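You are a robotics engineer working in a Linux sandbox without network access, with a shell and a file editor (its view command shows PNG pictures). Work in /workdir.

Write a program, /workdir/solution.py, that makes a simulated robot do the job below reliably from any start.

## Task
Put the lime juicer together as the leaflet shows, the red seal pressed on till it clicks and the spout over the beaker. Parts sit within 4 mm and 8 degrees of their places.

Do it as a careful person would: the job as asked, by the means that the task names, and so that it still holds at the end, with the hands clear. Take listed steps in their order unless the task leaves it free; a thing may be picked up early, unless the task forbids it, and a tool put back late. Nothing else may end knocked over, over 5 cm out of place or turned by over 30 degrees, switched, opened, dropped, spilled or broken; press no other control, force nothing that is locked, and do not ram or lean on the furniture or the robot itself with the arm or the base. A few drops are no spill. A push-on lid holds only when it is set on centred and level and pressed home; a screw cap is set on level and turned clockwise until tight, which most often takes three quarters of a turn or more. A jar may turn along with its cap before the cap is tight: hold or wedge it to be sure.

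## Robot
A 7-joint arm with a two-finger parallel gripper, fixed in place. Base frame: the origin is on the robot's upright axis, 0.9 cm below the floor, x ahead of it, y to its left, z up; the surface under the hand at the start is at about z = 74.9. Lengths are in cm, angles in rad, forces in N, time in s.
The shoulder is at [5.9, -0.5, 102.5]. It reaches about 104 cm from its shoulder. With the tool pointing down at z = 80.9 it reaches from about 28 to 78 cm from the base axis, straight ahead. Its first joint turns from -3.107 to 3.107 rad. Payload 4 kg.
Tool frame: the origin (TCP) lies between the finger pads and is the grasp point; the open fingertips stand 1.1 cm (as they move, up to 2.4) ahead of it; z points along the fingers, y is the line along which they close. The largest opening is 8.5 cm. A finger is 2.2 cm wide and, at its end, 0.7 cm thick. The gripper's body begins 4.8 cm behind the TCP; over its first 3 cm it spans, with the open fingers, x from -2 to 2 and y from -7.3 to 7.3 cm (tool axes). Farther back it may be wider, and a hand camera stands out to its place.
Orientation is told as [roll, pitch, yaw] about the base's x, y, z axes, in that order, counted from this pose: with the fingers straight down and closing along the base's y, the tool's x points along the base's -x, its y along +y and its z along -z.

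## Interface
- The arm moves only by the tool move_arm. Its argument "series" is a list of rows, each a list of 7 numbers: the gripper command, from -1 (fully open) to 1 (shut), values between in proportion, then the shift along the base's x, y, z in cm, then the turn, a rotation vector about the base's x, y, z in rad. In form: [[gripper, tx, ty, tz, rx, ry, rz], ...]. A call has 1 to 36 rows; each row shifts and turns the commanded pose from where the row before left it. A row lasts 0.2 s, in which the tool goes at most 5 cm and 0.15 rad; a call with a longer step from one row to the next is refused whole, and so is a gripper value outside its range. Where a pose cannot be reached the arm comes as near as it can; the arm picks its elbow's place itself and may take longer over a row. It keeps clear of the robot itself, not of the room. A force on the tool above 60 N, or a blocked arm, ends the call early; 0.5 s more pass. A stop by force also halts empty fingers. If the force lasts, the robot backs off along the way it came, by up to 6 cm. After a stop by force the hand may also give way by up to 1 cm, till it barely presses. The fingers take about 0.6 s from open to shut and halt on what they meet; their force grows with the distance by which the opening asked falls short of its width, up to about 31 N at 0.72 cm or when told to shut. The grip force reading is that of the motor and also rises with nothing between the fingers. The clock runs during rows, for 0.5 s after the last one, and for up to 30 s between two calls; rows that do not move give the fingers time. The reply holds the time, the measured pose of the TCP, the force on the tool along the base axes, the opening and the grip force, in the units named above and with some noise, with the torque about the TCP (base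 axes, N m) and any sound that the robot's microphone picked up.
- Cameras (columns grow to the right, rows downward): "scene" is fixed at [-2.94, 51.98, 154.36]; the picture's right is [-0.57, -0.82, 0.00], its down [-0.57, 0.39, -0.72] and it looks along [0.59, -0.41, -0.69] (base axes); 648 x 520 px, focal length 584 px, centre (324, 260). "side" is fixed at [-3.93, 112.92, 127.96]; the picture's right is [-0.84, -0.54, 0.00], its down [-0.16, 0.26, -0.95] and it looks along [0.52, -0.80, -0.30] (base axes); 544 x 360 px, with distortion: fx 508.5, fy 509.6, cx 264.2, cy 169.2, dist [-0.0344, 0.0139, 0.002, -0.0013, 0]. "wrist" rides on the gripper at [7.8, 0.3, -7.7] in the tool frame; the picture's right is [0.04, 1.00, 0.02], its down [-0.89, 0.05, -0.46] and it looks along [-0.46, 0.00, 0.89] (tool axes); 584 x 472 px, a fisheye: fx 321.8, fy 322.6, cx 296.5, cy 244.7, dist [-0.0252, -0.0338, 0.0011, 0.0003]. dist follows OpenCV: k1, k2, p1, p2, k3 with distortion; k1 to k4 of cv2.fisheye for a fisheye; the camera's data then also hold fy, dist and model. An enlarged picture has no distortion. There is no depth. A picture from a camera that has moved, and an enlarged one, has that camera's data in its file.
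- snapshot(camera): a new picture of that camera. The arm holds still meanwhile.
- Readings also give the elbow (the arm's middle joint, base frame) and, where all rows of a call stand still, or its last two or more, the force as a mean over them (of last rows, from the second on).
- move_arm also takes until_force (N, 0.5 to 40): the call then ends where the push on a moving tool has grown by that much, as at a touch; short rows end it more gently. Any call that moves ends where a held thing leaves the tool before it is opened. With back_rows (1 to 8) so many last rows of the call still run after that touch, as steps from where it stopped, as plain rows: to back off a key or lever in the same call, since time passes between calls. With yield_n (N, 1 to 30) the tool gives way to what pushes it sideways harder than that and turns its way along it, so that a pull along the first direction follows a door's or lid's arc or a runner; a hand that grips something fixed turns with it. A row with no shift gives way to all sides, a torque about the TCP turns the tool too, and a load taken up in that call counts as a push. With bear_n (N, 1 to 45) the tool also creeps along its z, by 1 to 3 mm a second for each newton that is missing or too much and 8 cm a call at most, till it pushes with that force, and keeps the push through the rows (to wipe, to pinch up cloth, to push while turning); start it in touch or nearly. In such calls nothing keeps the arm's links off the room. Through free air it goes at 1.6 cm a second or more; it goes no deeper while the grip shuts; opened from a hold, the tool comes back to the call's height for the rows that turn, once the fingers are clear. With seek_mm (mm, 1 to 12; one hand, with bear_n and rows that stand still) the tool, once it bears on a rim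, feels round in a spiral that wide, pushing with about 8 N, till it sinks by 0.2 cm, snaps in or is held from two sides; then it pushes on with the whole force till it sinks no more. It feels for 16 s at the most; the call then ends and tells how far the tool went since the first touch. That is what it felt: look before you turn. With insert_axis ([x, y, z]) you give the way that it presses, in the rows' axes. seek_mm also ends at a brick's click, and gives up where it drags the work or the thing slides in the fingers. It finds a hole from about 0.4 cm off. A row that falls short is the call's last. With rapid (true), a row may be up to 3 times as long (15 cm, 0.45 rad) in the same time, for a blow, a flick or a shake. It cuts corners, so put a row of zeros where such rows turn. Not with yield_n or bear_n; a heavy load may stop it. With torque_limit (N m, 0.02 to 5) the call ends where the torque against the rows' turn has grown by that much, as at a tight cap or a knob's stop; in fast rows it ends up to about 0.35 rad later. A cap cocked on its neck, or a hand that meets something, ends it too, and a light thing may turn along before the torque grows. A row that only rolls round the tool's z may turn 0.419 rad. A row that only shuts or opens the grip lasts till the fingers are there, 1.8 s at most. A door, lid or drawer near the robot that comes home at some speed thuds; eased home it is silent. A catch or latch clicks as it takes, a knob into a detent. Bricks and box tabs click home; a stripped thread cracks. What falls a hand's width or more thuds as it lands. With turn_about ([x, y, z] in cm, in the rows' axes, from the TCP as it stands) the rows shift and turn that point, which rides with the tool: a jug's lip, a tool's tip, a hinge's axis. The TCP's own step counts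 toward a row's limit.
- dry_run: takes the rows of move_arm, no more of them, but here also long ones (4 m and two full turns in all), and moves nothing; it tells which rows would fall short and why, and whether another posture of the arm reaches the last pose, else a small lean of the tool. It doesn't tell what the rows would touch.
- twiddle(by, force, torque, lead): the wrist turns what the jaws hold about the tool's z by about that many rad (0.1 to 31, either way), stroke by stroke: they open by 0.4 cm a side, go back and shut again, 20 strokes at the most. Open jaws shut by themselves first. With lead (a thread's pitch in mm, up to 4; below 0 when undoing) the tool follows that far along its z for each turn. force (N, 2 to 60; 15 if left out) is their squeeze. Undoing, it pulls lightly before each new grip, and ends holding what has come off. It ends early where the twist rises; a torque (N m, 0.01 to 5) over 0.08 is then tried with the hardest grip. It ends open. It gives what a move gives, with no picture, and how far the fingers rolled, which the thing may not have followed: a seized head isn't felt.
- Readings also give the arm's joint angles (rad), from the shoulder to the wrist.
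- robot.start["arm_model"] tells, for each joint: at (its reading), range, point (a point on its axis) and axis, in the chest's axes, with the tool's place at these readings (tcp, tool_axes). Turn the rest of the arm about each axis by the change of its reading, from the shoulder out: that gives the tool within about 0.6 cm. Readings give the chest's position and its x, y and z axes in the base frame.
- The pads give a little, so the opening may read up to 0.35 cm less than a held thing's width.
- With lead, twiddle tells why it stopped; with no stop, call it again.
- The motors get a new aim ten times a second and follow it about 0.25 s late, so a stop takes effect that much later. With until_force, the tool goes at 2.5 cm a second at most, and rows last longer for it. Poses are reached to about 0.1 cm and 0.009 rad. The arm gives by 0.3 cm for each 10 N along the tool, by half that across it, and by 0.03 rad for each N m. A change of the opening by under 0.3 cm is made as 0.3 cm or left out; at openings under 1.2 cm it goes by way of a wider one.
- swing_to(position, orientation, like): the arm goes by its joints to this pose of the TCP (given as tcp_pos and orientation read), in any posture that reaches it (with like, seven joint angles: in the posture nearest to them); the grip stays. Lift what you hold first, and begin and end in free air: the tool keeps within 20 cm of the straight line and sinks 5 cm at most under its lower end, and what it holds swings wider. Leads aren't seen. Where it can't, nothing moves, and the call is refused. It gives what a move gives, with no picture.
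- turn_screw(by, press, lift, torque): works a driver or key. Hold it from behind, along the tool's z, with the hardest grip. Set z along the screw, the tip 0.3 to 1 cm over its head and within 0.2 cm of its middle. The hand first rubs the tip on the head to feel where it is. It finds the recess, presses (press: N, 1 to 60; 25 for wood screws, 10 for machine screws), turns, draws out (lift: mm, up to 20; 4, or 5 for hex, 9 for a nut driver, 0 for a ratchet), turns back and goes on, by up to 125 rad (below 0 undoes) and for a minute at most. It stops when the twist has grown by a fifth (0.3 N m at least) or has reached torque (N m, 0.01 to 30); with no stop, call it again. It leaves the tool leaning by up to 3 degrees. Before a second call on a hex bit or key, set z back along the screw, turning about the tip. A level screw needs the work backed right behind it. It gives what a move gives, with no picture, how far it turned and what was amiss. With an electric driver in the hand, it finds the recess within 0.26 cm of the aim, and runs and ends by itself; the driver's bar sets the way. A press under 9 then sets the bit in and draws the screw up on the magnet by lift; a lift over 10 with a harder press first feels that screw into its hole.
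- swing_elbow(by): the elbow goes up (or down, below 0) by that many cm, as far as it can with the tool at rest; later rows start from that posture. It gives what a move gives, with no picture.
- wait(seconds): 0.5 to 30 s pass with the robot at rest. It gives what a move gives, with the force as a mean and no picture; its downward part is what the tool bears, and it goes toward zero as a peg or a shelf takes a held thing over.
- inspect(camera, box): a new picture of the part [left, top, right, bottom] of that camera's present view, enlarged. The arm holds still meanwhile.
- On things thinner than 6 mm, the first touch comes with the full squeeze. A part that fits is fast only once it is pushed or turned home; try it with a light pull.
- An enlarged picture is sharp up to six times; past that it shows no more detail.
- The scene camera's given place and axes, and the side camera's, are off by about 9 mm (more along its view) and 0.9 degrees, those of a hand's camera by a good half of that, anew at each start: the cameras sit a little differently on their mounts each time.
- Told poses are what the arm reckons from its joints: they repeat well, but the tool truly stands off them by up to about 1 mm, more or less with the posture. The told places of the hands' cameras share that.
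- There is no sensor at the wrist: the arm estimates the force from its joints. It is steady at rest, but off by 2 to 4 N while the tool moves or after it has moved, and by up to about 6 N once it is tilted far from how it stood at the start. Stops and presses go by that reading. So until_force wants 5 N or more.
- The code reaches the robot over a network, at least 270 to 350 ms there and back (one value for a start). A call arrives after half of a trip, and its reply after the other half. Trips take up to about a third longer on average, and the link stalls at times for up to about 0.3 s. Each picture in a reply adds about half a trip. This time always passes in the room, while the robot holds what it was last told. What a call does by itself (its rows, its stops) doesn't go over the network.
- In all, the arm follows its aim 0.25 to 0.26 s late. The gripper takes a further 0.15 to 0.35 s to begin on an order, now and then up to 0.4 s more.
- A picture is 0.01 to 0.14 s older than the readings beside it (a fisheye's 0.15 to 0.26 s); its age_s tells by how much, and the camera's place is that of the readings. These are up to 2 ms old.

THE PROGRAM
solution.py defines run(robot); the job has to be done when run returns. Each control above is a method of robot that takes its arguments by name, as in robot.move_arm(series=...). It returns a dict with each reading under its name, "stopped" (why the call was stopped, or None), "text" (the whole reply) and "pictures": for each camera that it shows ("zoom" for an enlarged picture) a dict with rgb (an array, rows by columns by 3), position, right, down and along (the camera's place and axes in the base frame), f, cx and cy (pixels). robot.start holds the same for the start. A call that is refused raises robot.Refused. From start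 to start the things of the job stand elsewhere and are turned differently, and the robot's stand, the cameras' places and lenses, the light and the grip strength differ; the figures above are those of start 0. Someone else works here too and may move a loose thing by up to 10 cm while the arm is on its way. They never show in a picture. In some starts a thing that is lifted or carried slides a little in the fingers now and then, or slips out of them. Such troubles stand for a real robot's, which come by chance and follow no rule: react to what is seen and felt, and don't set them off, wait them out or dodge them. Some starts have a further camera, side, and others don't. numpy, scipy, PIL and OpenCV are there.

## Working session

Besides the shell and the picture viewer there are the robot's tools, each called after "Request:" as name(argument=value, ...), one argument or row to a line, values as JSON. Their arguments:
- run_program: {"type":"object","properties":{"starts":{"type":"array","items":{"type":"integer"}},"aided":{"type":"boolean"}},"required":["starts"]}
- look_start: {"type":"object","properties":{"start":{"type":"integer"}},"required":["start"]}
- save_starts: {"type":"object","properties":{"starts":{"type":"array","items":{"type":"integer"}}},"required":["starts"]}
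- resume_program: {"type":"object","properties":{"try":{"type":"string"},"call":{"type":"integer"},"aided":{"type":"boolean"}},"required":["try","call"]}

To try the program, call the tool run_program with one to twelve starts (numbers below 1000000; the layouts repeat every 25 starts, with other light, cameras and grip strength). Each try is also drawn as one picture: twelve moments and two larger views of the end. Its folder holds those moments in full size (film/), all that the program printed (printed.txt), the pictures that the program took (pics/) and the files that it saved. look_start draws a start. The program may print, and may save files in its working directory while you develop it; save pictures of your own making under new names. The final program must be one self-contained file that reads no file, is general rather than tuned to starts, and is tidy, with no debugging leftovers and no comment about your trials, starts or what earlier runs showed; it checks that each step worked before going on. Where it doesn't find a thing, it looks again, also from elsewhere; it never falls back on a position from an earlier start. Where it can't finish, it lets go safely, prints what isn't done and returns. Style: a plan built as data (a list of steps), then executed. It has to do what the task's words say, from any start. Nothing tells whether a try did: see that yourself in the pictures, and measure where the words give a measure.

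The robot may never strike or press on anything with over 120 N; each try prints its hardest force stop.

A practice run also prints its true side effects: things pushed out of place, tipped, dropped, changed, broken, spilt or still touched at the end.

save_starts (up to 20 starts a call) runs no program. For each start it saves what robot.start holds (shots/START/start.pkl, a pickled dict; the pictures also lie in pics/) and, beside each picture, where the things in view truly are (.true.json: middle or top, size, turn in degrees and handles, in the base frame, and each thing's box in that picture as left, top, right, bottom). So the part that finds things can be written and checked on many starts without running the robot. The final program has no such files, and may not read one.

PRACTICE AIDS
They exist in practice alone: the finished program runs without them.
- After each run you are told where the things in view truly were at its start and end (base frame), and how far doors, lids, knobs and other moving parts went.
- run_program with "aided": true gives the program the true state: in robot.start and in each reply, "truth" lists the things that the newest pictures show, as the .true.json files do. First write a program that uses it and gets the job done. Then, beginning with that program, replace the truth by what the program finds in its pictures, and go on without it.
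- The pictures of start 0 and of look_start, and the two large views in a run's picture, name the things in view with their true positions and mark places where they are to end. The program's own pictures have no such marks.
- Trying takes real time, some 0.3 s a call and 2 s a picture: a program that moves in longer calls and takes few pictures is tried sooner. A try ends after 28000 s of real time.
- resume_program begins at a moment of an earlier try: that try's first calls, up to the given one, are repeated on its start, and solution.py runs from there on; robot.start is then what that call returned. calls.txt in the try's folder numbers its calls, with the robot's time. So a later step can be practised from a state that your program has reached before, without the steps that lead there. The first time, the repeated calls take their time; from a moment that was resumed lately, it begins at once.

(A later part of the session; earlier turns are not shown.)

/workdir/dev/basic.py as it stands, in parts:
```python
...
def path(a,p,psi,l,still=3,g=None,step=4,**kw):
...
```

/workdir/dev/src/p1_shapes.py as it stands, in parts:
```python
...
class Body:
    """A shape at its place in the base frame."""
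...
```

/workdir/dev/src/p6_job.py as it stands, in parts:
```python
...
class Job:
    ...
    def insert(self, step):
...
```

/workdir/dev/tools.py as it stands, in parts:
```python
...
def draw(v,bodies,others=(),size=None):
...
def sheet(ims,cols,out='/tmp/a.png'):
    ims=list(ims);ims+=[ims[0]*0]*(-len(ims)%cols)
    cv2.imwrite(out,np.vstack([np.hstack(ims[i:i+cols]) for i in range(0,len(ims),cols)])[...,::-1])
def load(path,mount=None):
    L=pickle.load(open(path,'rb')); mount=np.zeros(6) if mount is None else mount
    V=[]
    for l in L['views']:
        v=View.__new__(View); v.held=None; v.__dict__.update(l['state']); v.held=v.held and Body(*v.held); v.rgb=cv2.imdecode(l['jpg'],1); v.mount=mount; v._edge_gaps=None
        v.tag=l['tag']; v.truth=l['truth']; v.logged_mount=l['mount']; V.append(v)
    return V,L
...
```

```bash
cd /workdir; cat > hs.sh <<'EOF'
#!/bin/bash
for d in /workdir/runs/$1*; do echo "== $(basename $d) $(grep '^END' $d/debug.txt)"; grep "^DROP\|TROUBLE\|Error\|>> spots\|>> fit_any\|>> examine\|>> best_rest\|examine views\|examine<" $d/debug.txt | grep -v "slipped out\|examine None" | sed 's/  */ /g; s/>> //; s/fit_any_way views/faw/; s/from \[[^]]*\]//; s/middle //; s/ d \[.*//; s/<[a-z_<>]*//' | cut -c1-130 | head -${N:-60}; done
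EOF
chmod +x hs.sh; N=42 ./hs.sh 018_start111; N=48 ./hs.sh 018_start112; N=14 ./hs.sh 018_start114;  N=14 ./hs.sh 018_start116
```

```text
== 018_start111 END cpu 209
DROP beaker 5 17
spots [[0.1, -0.8, 0.4], [-0.4, 7.2, 12.3], [-2.9, -0.8, 12.3]]
faw [19, 20]  m 0.61/0.60 [ 54.54 -36.08 76.39] tilt 90 | truth [54.5, -36.1, 76.4] tilt 90
FIT beaker examine views [19, 20, 21] m 0.55/0.48 n 324
FIT beaker examine views [19, 20, 21] m 0.50/0.43 n 321
examine [ 54.54 -36.09 76.39] tilt 90 | truth [54.5, -36.1, 76.4] tilt 90
best_rest tool [ 54.06 -17.82 81.09] [1.31 1.15 0. ] tilt 0.12
faw [25, 26]  m 0.67/0.65 [ 53.85 -18.47 77.79] tilt 0 | truth [53.9, -18.5, 77.8] tilt 0
FIT beaker examine views [25, 26, 27] m 0.66/0.61 n 474
FIT beaker examine views [25, 26, 27] m 0.59/0.55 n 306
examine [ 53.86 -18.47 77.84] tilt 0 | truth [53.9, -18.5, 77.8] tilt 0
DROP seal 3 18
spots [[0.0, 0.1, 0.8], [42.3, 25.5, 2.8], [30.8, -92.4, 0.8]]
faw [46, 47]  m 0.83/0.83 [55.07 33.53 74.05] tilt 0 | truth [55.1, 33.5, 74.0] tilt 0
examine [55.06 33.52 74.03] tilt 0 | truth [55.1, 33.5, 74.0] tilt 0
spots [[-0.5, 1.4, 1.3], [3.0, -5.3, -8.3], [-1.8, -4.1, -12.6]]
faw [60, 61]  m 0.73/0.74 [56.89 5.72 87.4 ] tilt 1 | truth [56.9, 5.7, 87.4] tilt 0
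examine [56.89 5.72 87.4 ] tilt 1 | truth [56.9, 5.7, 87.4] tilt 0
DROP bowl 15 21
spots [[0.6, 1.9, -1.9], [-40.4, -35.3, -1.9], [0.3, -6.8, 7.7]]
faw [76, 77]  m 0.63/0.63 [61.18 18.68 79.57] tilt 54 | truth [60.8, 17.7, 81.0] tilt 54
examine [61.18 18.68 79.57] tilt 54 | truth [60.8, 17.7, 81.0] tilt 54
best_rest tool [53.7 26.59 78.38] [-0.52 -0.55 0. ] tilt 0.02
faw [81, 82]  m 0.72/0.72 [55.95 31.99 75.63] tilt 1 | truth [57.5, 31.1, 75.7] tilt 0
examine [55.93 32. 75.67] tilt 0 | truth [57.5, 31.1, 75.7] tilt 0
DROP sieve 2 21
spots [[-0.2, -0.0, -0.3], [-43.7, 13.5, 4.0], [42.9, 25.0, 13.6]]
faw [101, 102]  m 0.76/0.75 [ 64.12 -30.1 75.11] tilt 0 | truth [64.1, -30.1, 75.1] tilt 0
examine [ 64.12 -30.1 75.13] tilt 0 | truth [64.1, -30.1, 75.1] tilt 0
DROP coupling 8 15
spots [[0.3, -0.4, 2.2], [2.8, -0.6, 15.2], [5.8, -11.1, 15.2]]
faw [121, 122]  m 0.79/0.80 [32.78 36.09 74.59] tilt 91 | truth [32.8, 36.0, 74.6] tilt 90
FIT coupling examine views [121, 122, 123] m 0.79/0.78 n 258
FIT coupling examine views [121, 122, 123] m 0.69/0.67 n 265
examine [32.78 36.11 74.61] tilt 90 | truth [32.8, 36.0, 74.6] tilt 90
!! TROUBLE the hand cannot get at the coupling
spots [[0.3, -0.4, 2.2], [2.8, -0.6, 15.2], [5.8, -11.1, 15.2]]
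faw [130, 131]  m 0.82/0.82 [32.76 36.08 74.59] tilt 88 | truth [32.8, 36.0, 74.6] tilt 90
FIT coupling examine views [130, 131, 132] m 0.81/0.77 n 261
FIT coupling examine views [130, 131, 132] m 0.69/0.69 n 267
examine [32.77 36.07 74.6 ] tilt 89 | truth [32.8, 36.0, 74.6] tilt 90
!! TROUBLE the hand cannot get at the coupling
== 018_start112 END cpu 272
DROP beaker 11 15
spots [[0.2, -0.8, 0.4], [-3.0, 2.7, 12.3], [-22.5, -5.3, -1.6]]
faw [19, 20]  m 0.60/0.52 [69.51 -8.67 75.87] tilt 90 | truth [69.4, -8.6, 75.9] tilt 90
FIT beaker examine views [19, 20, 21] m 0.56/0.49 n 358
FIT beaker examine views [19, 20, 21] m 0.51/0.47 n 342
examine [69.5 -8.69 75.84] tilt 90 | truth [69.4, -8.6, 75.9] tilt 90
best_rest tool [ 52.09 -19.78 80.66] [1.31 1.15 0. ] tilt 0.13
faw [25, 26]  m 0.69/0.67 [ 51.96 -20.27 77.33] tilt 0 | truth [51.9, -20.2, 77.3] tilt 0
FIT beaker examine views [25, 26, 27] m 0.68/0.68 n 476
FIT beaker examine views [25, 26, 27] m 0.62/0.61 n 305
examine [ 51.98 -20.25 77.34] tilt 0 | truth [51.9, -20.2, 77.3] tilt 0
DROP seal 6 16
spots [[12.4, 6.9, -0.7], [8.1, 12.1, 13.2], [14.1, 8.4, 13.2]]
faw [46, 47]  m 0.63/0.60 [56.61 15.21 73.58] tilt 2 | truth [44.0, 8.5, 75.0] tilt 0
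examine [56.6 15.2 73.53] tilt 0 | truth [44.0, 8.5, 75.0] tilt 0
best_rest tool [53.56 20.73 75.71] [-1.05 0.75 0. ] tilt 0.00
DROP bowl 0 19
spots [[0.4, 0.8, 1.1], [38.2, -93.2, 3.4], [8.9, -30.5, 3.4]]
faw [69, 70]  m 0.65/0.63 [60.99 33.71 75.19] tilt 1 | truth [60.2, 32.1, 75.2] tilt 0
examine [60.97 33.72 75.17] tilt 0 | truth [60.2, 32.1, 75.2] tilt 0
DROP sieve 12 20
spots [[-0.0, -0.4, 1.7], [0.7, -3.2, 13.6], [51.6, -71.9, 4.0]]
faw [89, 90]  m 0.75/0.74 [55.47 22.34 74.65] tilt 0 | truth [55.4, 22.3, 74.6] tilt 0
examine [55.48 22.34 74.63] tilt 0 | truth [55.4, 22.3, 74.6] tilt 0
DROP coupling 9 15
spots [[-0.4, 0.4, 0.2], [2.6, -5.1, 4.5], [-0.9, 22.9, 0.2]]
faw [109, 110]  m 0.74/0.73 [ 44.91 -14.34 74.05] tilt 90 | truth [44.8, -14.3, 74.1] tilt 90
FIT coupling examine views [109, 110, 111] m 0.71/0.67 n 245
FIT coupling examine views [109, 110, 111] m 0.60/0.55 n 250
examine [ 44.91 -14.33 74.05] tilt 91 | truth [44.8, -14.3, 74.1] tilt 90
best_rest tool [ 53.94 -20.03 76.04] [-2.36 -0.05 0. ] tilt 1.47
faw [115, 116]  m 0.76/0.77 [ 54.14 -19.98 74.14] tilt 91 | truth [54.0, -19.9, 74.1] tilt 90
FIT coupling examine views [115, 116, 117] m 0.73/0.69 n 260
FIT coupling examine views [115, 116, 117] m 0.66/0.62 n 263
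examine [ 54.13 -19.98 74.13] tilt 91 | truth [54.0, -19.9, 74.1] tilt 90
best_rest tool [ 53.51 -21.83 75.68] [ 1.31 1. -0. ] tilt 0.03
faw [121, 122]  m 0.69/0.54 [ 54.04 -20.25 74.75] tilt 0 | truth [54.0, -20.2, 74.7] tilt 0
FIT coupling examine views [121, 122, 123] m 0.71/0.64 n 339
FIT coupling examine views [121, 122, 123] m 0.67/0.59 n 310
examine [ 54.05 -20.25 74.68] tilt 0 | truth [54.0, -20.2, 74.7] tilt 0
DROP cone 10 16
spots [[0.3, 0.0, -1.0], [3.5, 3.0, 14.0], [-3.2, 7.0, 14.0]]
faw [142, 143]  m 0.43/0.36 [51.71 11.67 75.1 ] tilt 0 | truth [51.6, 11.6, 75.3] tilt 0
faw [144, 145]  m 0.32/0.24 [58.33 11.08 87.65] tilt 96 | truth [51.6, 11.6, 75.3] tilt 0
faw [146, 147]  m 0.16/0.07 [46.86 19.97 90.34] tilt 122 | truth [51.6, 11.6, 75.3] tilt 0
!! TROUBLE the cone is not found
spots [[0.3, 0.3, -1.0], [40.3, 43.3, 14.0], [45.0, -76.2, 14.0]]
faw [153, 154]  m 0.40/0.24 [51.74 11.67 75.21] tilt 0 | truth [51.6, 11.6, 75.3] tilt 0
== 018_start114 END cpu 105
!! TROUBLE the beaker is not where it was
spots [[0.1, -0.3, 1.2], [-0.2, 0.9, 10.5], [40.1, -52.8, 10.5]]
faw [18, 19]  m 0.66/0.66 [ 55.79 -20.26 78.47] tilt 0 | truth [55.8, -20.3, 78.5] tilt 0
FIT beaker examine views [18, 19, 20] m 0.63/0.61 n 479
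FIT beaker examine views [18, 19, 20] m 0.60/0.54 n 303
examine [ 55.8 -20.19 78.54] tilt 0 | truth [55.8, -20.3, 78.5] tilt 0
DROP beaker 14 20
spots [[-0.4, -2.3, 0.4], [-6.4, 9.5, 11.9], [29.9, -64.3, 11.9]]
faw [29, 30]  m 0.48/0.38 [66.03 -9.05 77.06] tilt 90 | truth [66.0, -9.1, 77.1] tilt 90
FIT beaker examine views [29, 30, 31] m 0.46/0.38 n 308
FIT beaker examine views [29, 30, 31] m 0.42/0.38 n 313
examine [66.04 -9.04 77.17] tilt 90 | truth [66.0, -9.1, 77.1] tilt 90
!! TROUBLE the hand cannot get at the beaker
spots [[-0.4, -2.3, 0.4], [-6.4, 9.2, 11.9], [-2.6, 2.0, 11.9]]
== 018_start116 END cpu 98
!! TROUBLE the base is not where it was
DROP beaker 6 10
spots [[0.2, -0.3, 2.6], [0.2, -1.0, 11.8], [-2.6, 7.2, -1.5]]
faw [27, 28]  m 0.59/0.59 [ 43.15 -37.18 76.4 ] tilt 91 | truth [43.2, -37.1, 76.4] tilt 90
FIT beaker examine views [27, 28, 29] m 0.56/0.52 n 344
FIT beaker examine views [27, 28, 29] m 0.49/0.48 n 362
examine [ 43.15 -37.19 76.39] tilt 90 | truth [43.2, -37.1, 76.4] tilt 90
best_rest tool [ 43.74 -36.29 81.1 ] [0.79 1. 0. ] tilt 0.02
faw [33, 34]  m 0.68/0.65 [ 44.04 -36.01 77.84] tilt 0 | truth [44.1, -36.0, 77.8] tilt 0
FIT beaker examine views [33, 34, 35] m 0.69/0.64 n 478
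FIT beaker examine views [33, 34, 35] m 0.62/0.57 n 304
examine [ 44.03 -36.02 77.81] tilt 0 | truth [44.1, -36.0, 77.8] tilt 0
DROP seal 3 16
spots [[13.9, -5.8, 2.7], [14.6, -2.1, 14.1], [0.1, -0.1, 0.8]]
```

```bash
cd /workdir && grep -B7 "seal has slipped" runs/018_start111/debug.txt | tail -8 | cut -c1-220; ./hs.sh 018_start116 | sed -n 16,22p; grep "^T .*seal" runs/018_start116/debug.txt; ./hs.sh 018_start112 | tail -3;  cat > /tmp/q.py <<'EOF'
import sys; sys.path.insert(0,'/workdir/dev')
from tools import *
ims=[]
for run,idx in [('112',[142,143]),('114',[29,31]),('116',[-1]),('111',[21])]:
    V,L=load('runs/018_start%s/log.pkl'%run)
    for i in idx:
        v=V[i]; v.mount=L['views'][-1]['mount']; F={f[0]:Body(*f[:3]) for f in L['views'][i].get('fits',[])[:1]}
        ims.append(draw(v,list(F.values()),size=500))
sheet(ims,3)
EOF
python /tmp/q.py
```

```text
FIT base locate<sight views [52] m 0.79/0.79 n 529 d [-0.01  0.02 -0.01] rot [0.  0.  0.1]  | vs truth [-0.04  0.06 -0.03] yaw 0.3
   #163 move_ 1 {'until_force': 9} t 379.0 [56.84  5.67 95.75] F [ 0.6 -0.7 -0.1] w 2.4 1.5 q3 0.0
   #164 move_ 2 {'until_force': 9} t 380.7 [56.92  5.68 93.78] F [0.8 0.  0.2] w 2.4 1.6 q3 0.0
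FIT seal measure_held<sight<insert views [53] m 0.71/0.73 n 59 d [-0.04 -0.02 -0.04] rot [-0.   0.2  0. ]  | vs truth [-0.07  0.08  0.02]
FIT base locate<sight views [54] m 0.80/0.80 n 503 d [-0.02  0.01  0.01] rot [ 0.  0. -0.]  | vs truth [-0.06  0.07 -0.02] yaw 0.3
   #167 move_ 2  t 383.4 [56.94  5.66 93.34] F [ 1.1 -0.4 -0.2] w 2.4 2.2 q3 -0.002
   #168 move_ 28 {'until_force': 6} t 388.5 [56.91  5.71 90.12] F [ 0.4 -0.2  1.3] w 2.35 1.1 q3 -0.002 stopped in row 23: the held thing left the tool; the commanded pose is now the measured one
!! TROUBLE the seal has slipped out of the fingers
faw [54, 55]  m 0.56/0.58 [ 48.45 -18.14 77. ] tilt 87 | truth [32.5, -10.3, 74.1] tilt 0
examine [ 48.45 -18.14 77. ] tilt 87 | truth [32.5, -10.3, 74.1] tilt 0
!! TROUBLE the hand cannot get at the seal
!! TROUBLE the hand cannot get at the seal
!! TROUBLE the hand cannot get at the seal
!! TROUBLE the hand cannot get at the seal
!! TROUBLE the hand cannot get at the seal
T {'name': 'shaft seal', 'centre': [32.5, -10.3, 74.1], 'size': [2.5, 2.5, 0.9], 'yaw': -99.0, 'tilt': 0, 'foot_top_z': [73.7, 74.6]}
faw [175, 176]  m 0.41/0.35 [51.7 11.66 74.98] tilt 1 | truth [51.6, 11.6, 75.3] tilt 0
faw [177, 178]  m 0.15/0.09 [47.61 19.04 91.45] tilt 122 | truth [51.6, 11.6, 75.3] tilt 0
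faw [179, 180]  m 0.35/0.33 [58.29 10.79 87.74] tilt 57 | truth [51.6, 11.6, 75.3] tilt 0
```

View /tmp/a.png

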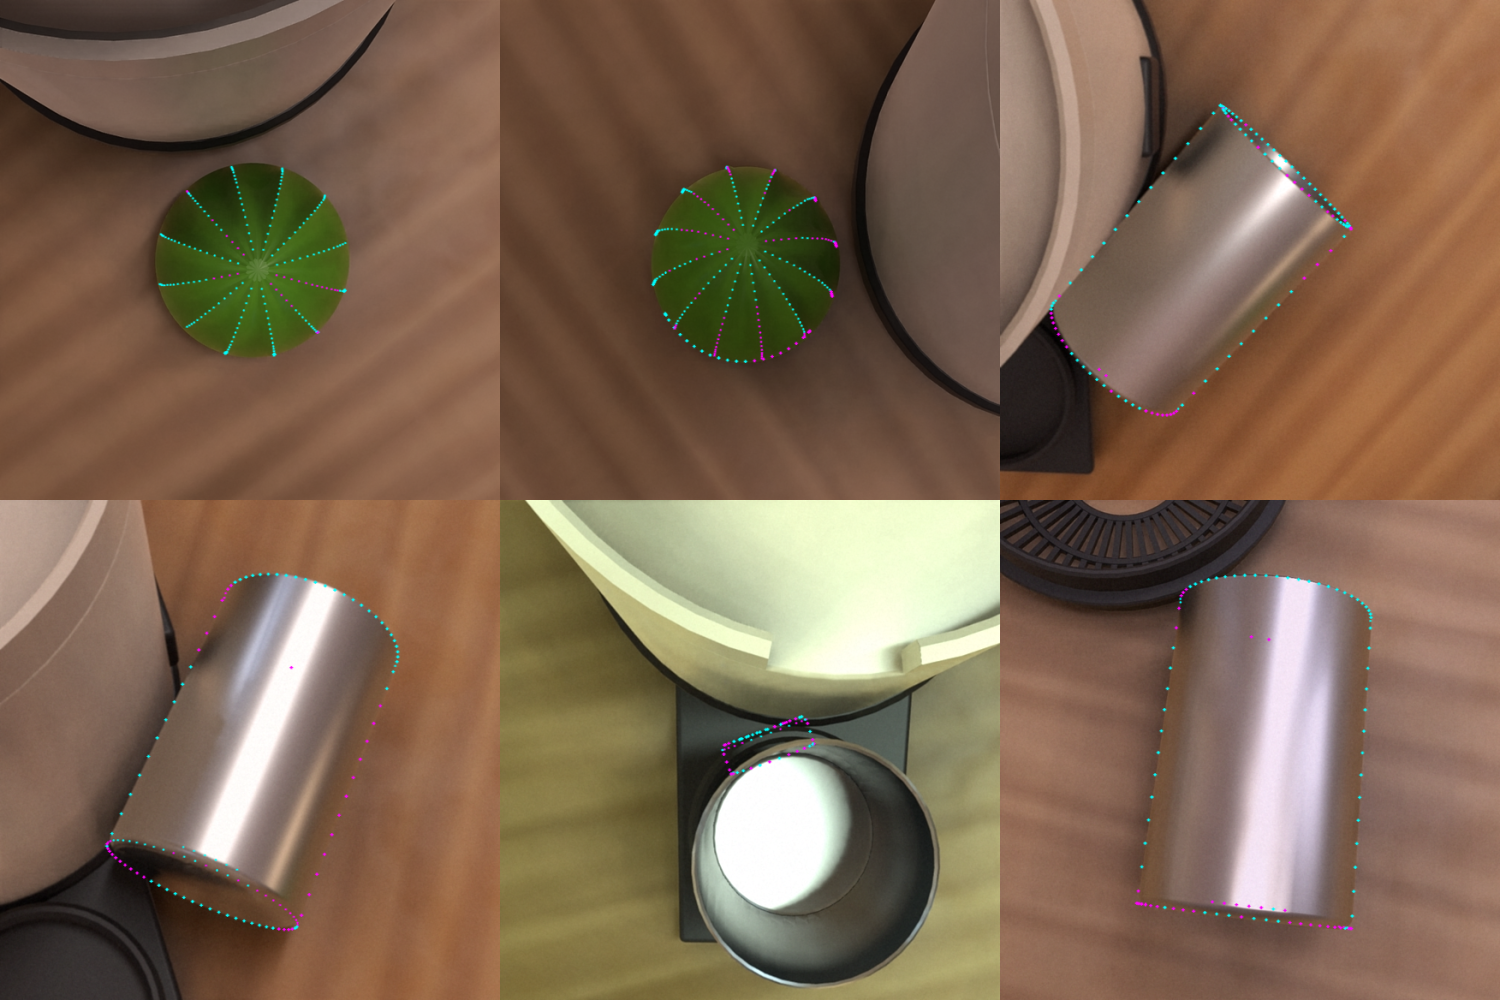

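```bash
cd /workdir && ls && wc -l dev/src/*.py && cat build.sh
```

```text
__pycache__
build.sh
dev
hs.sh
lg.sh
mont.py
pics
runs
shots
show.py
sm.sh
solution.py
start0
  396 dev/src/p1_shapes.py
  246 dev/src/p2_vision.py
  180 dev/src/p3_search.py
  363 dev/src/p4_arm.py
  176 dev/src/p5_plan.py
  358 dev/src/p6_job.py
 1719 total
#!/bin/sh
cd /workdir
if [ "$1" = final ]; then cat dev/src/p*.py > solution.py; else cat dev/src/p*.py dev/harness.py dev/trace.py $1 > solution.py; fi
python -m py_compile solution.py && wc -l solution.py
```

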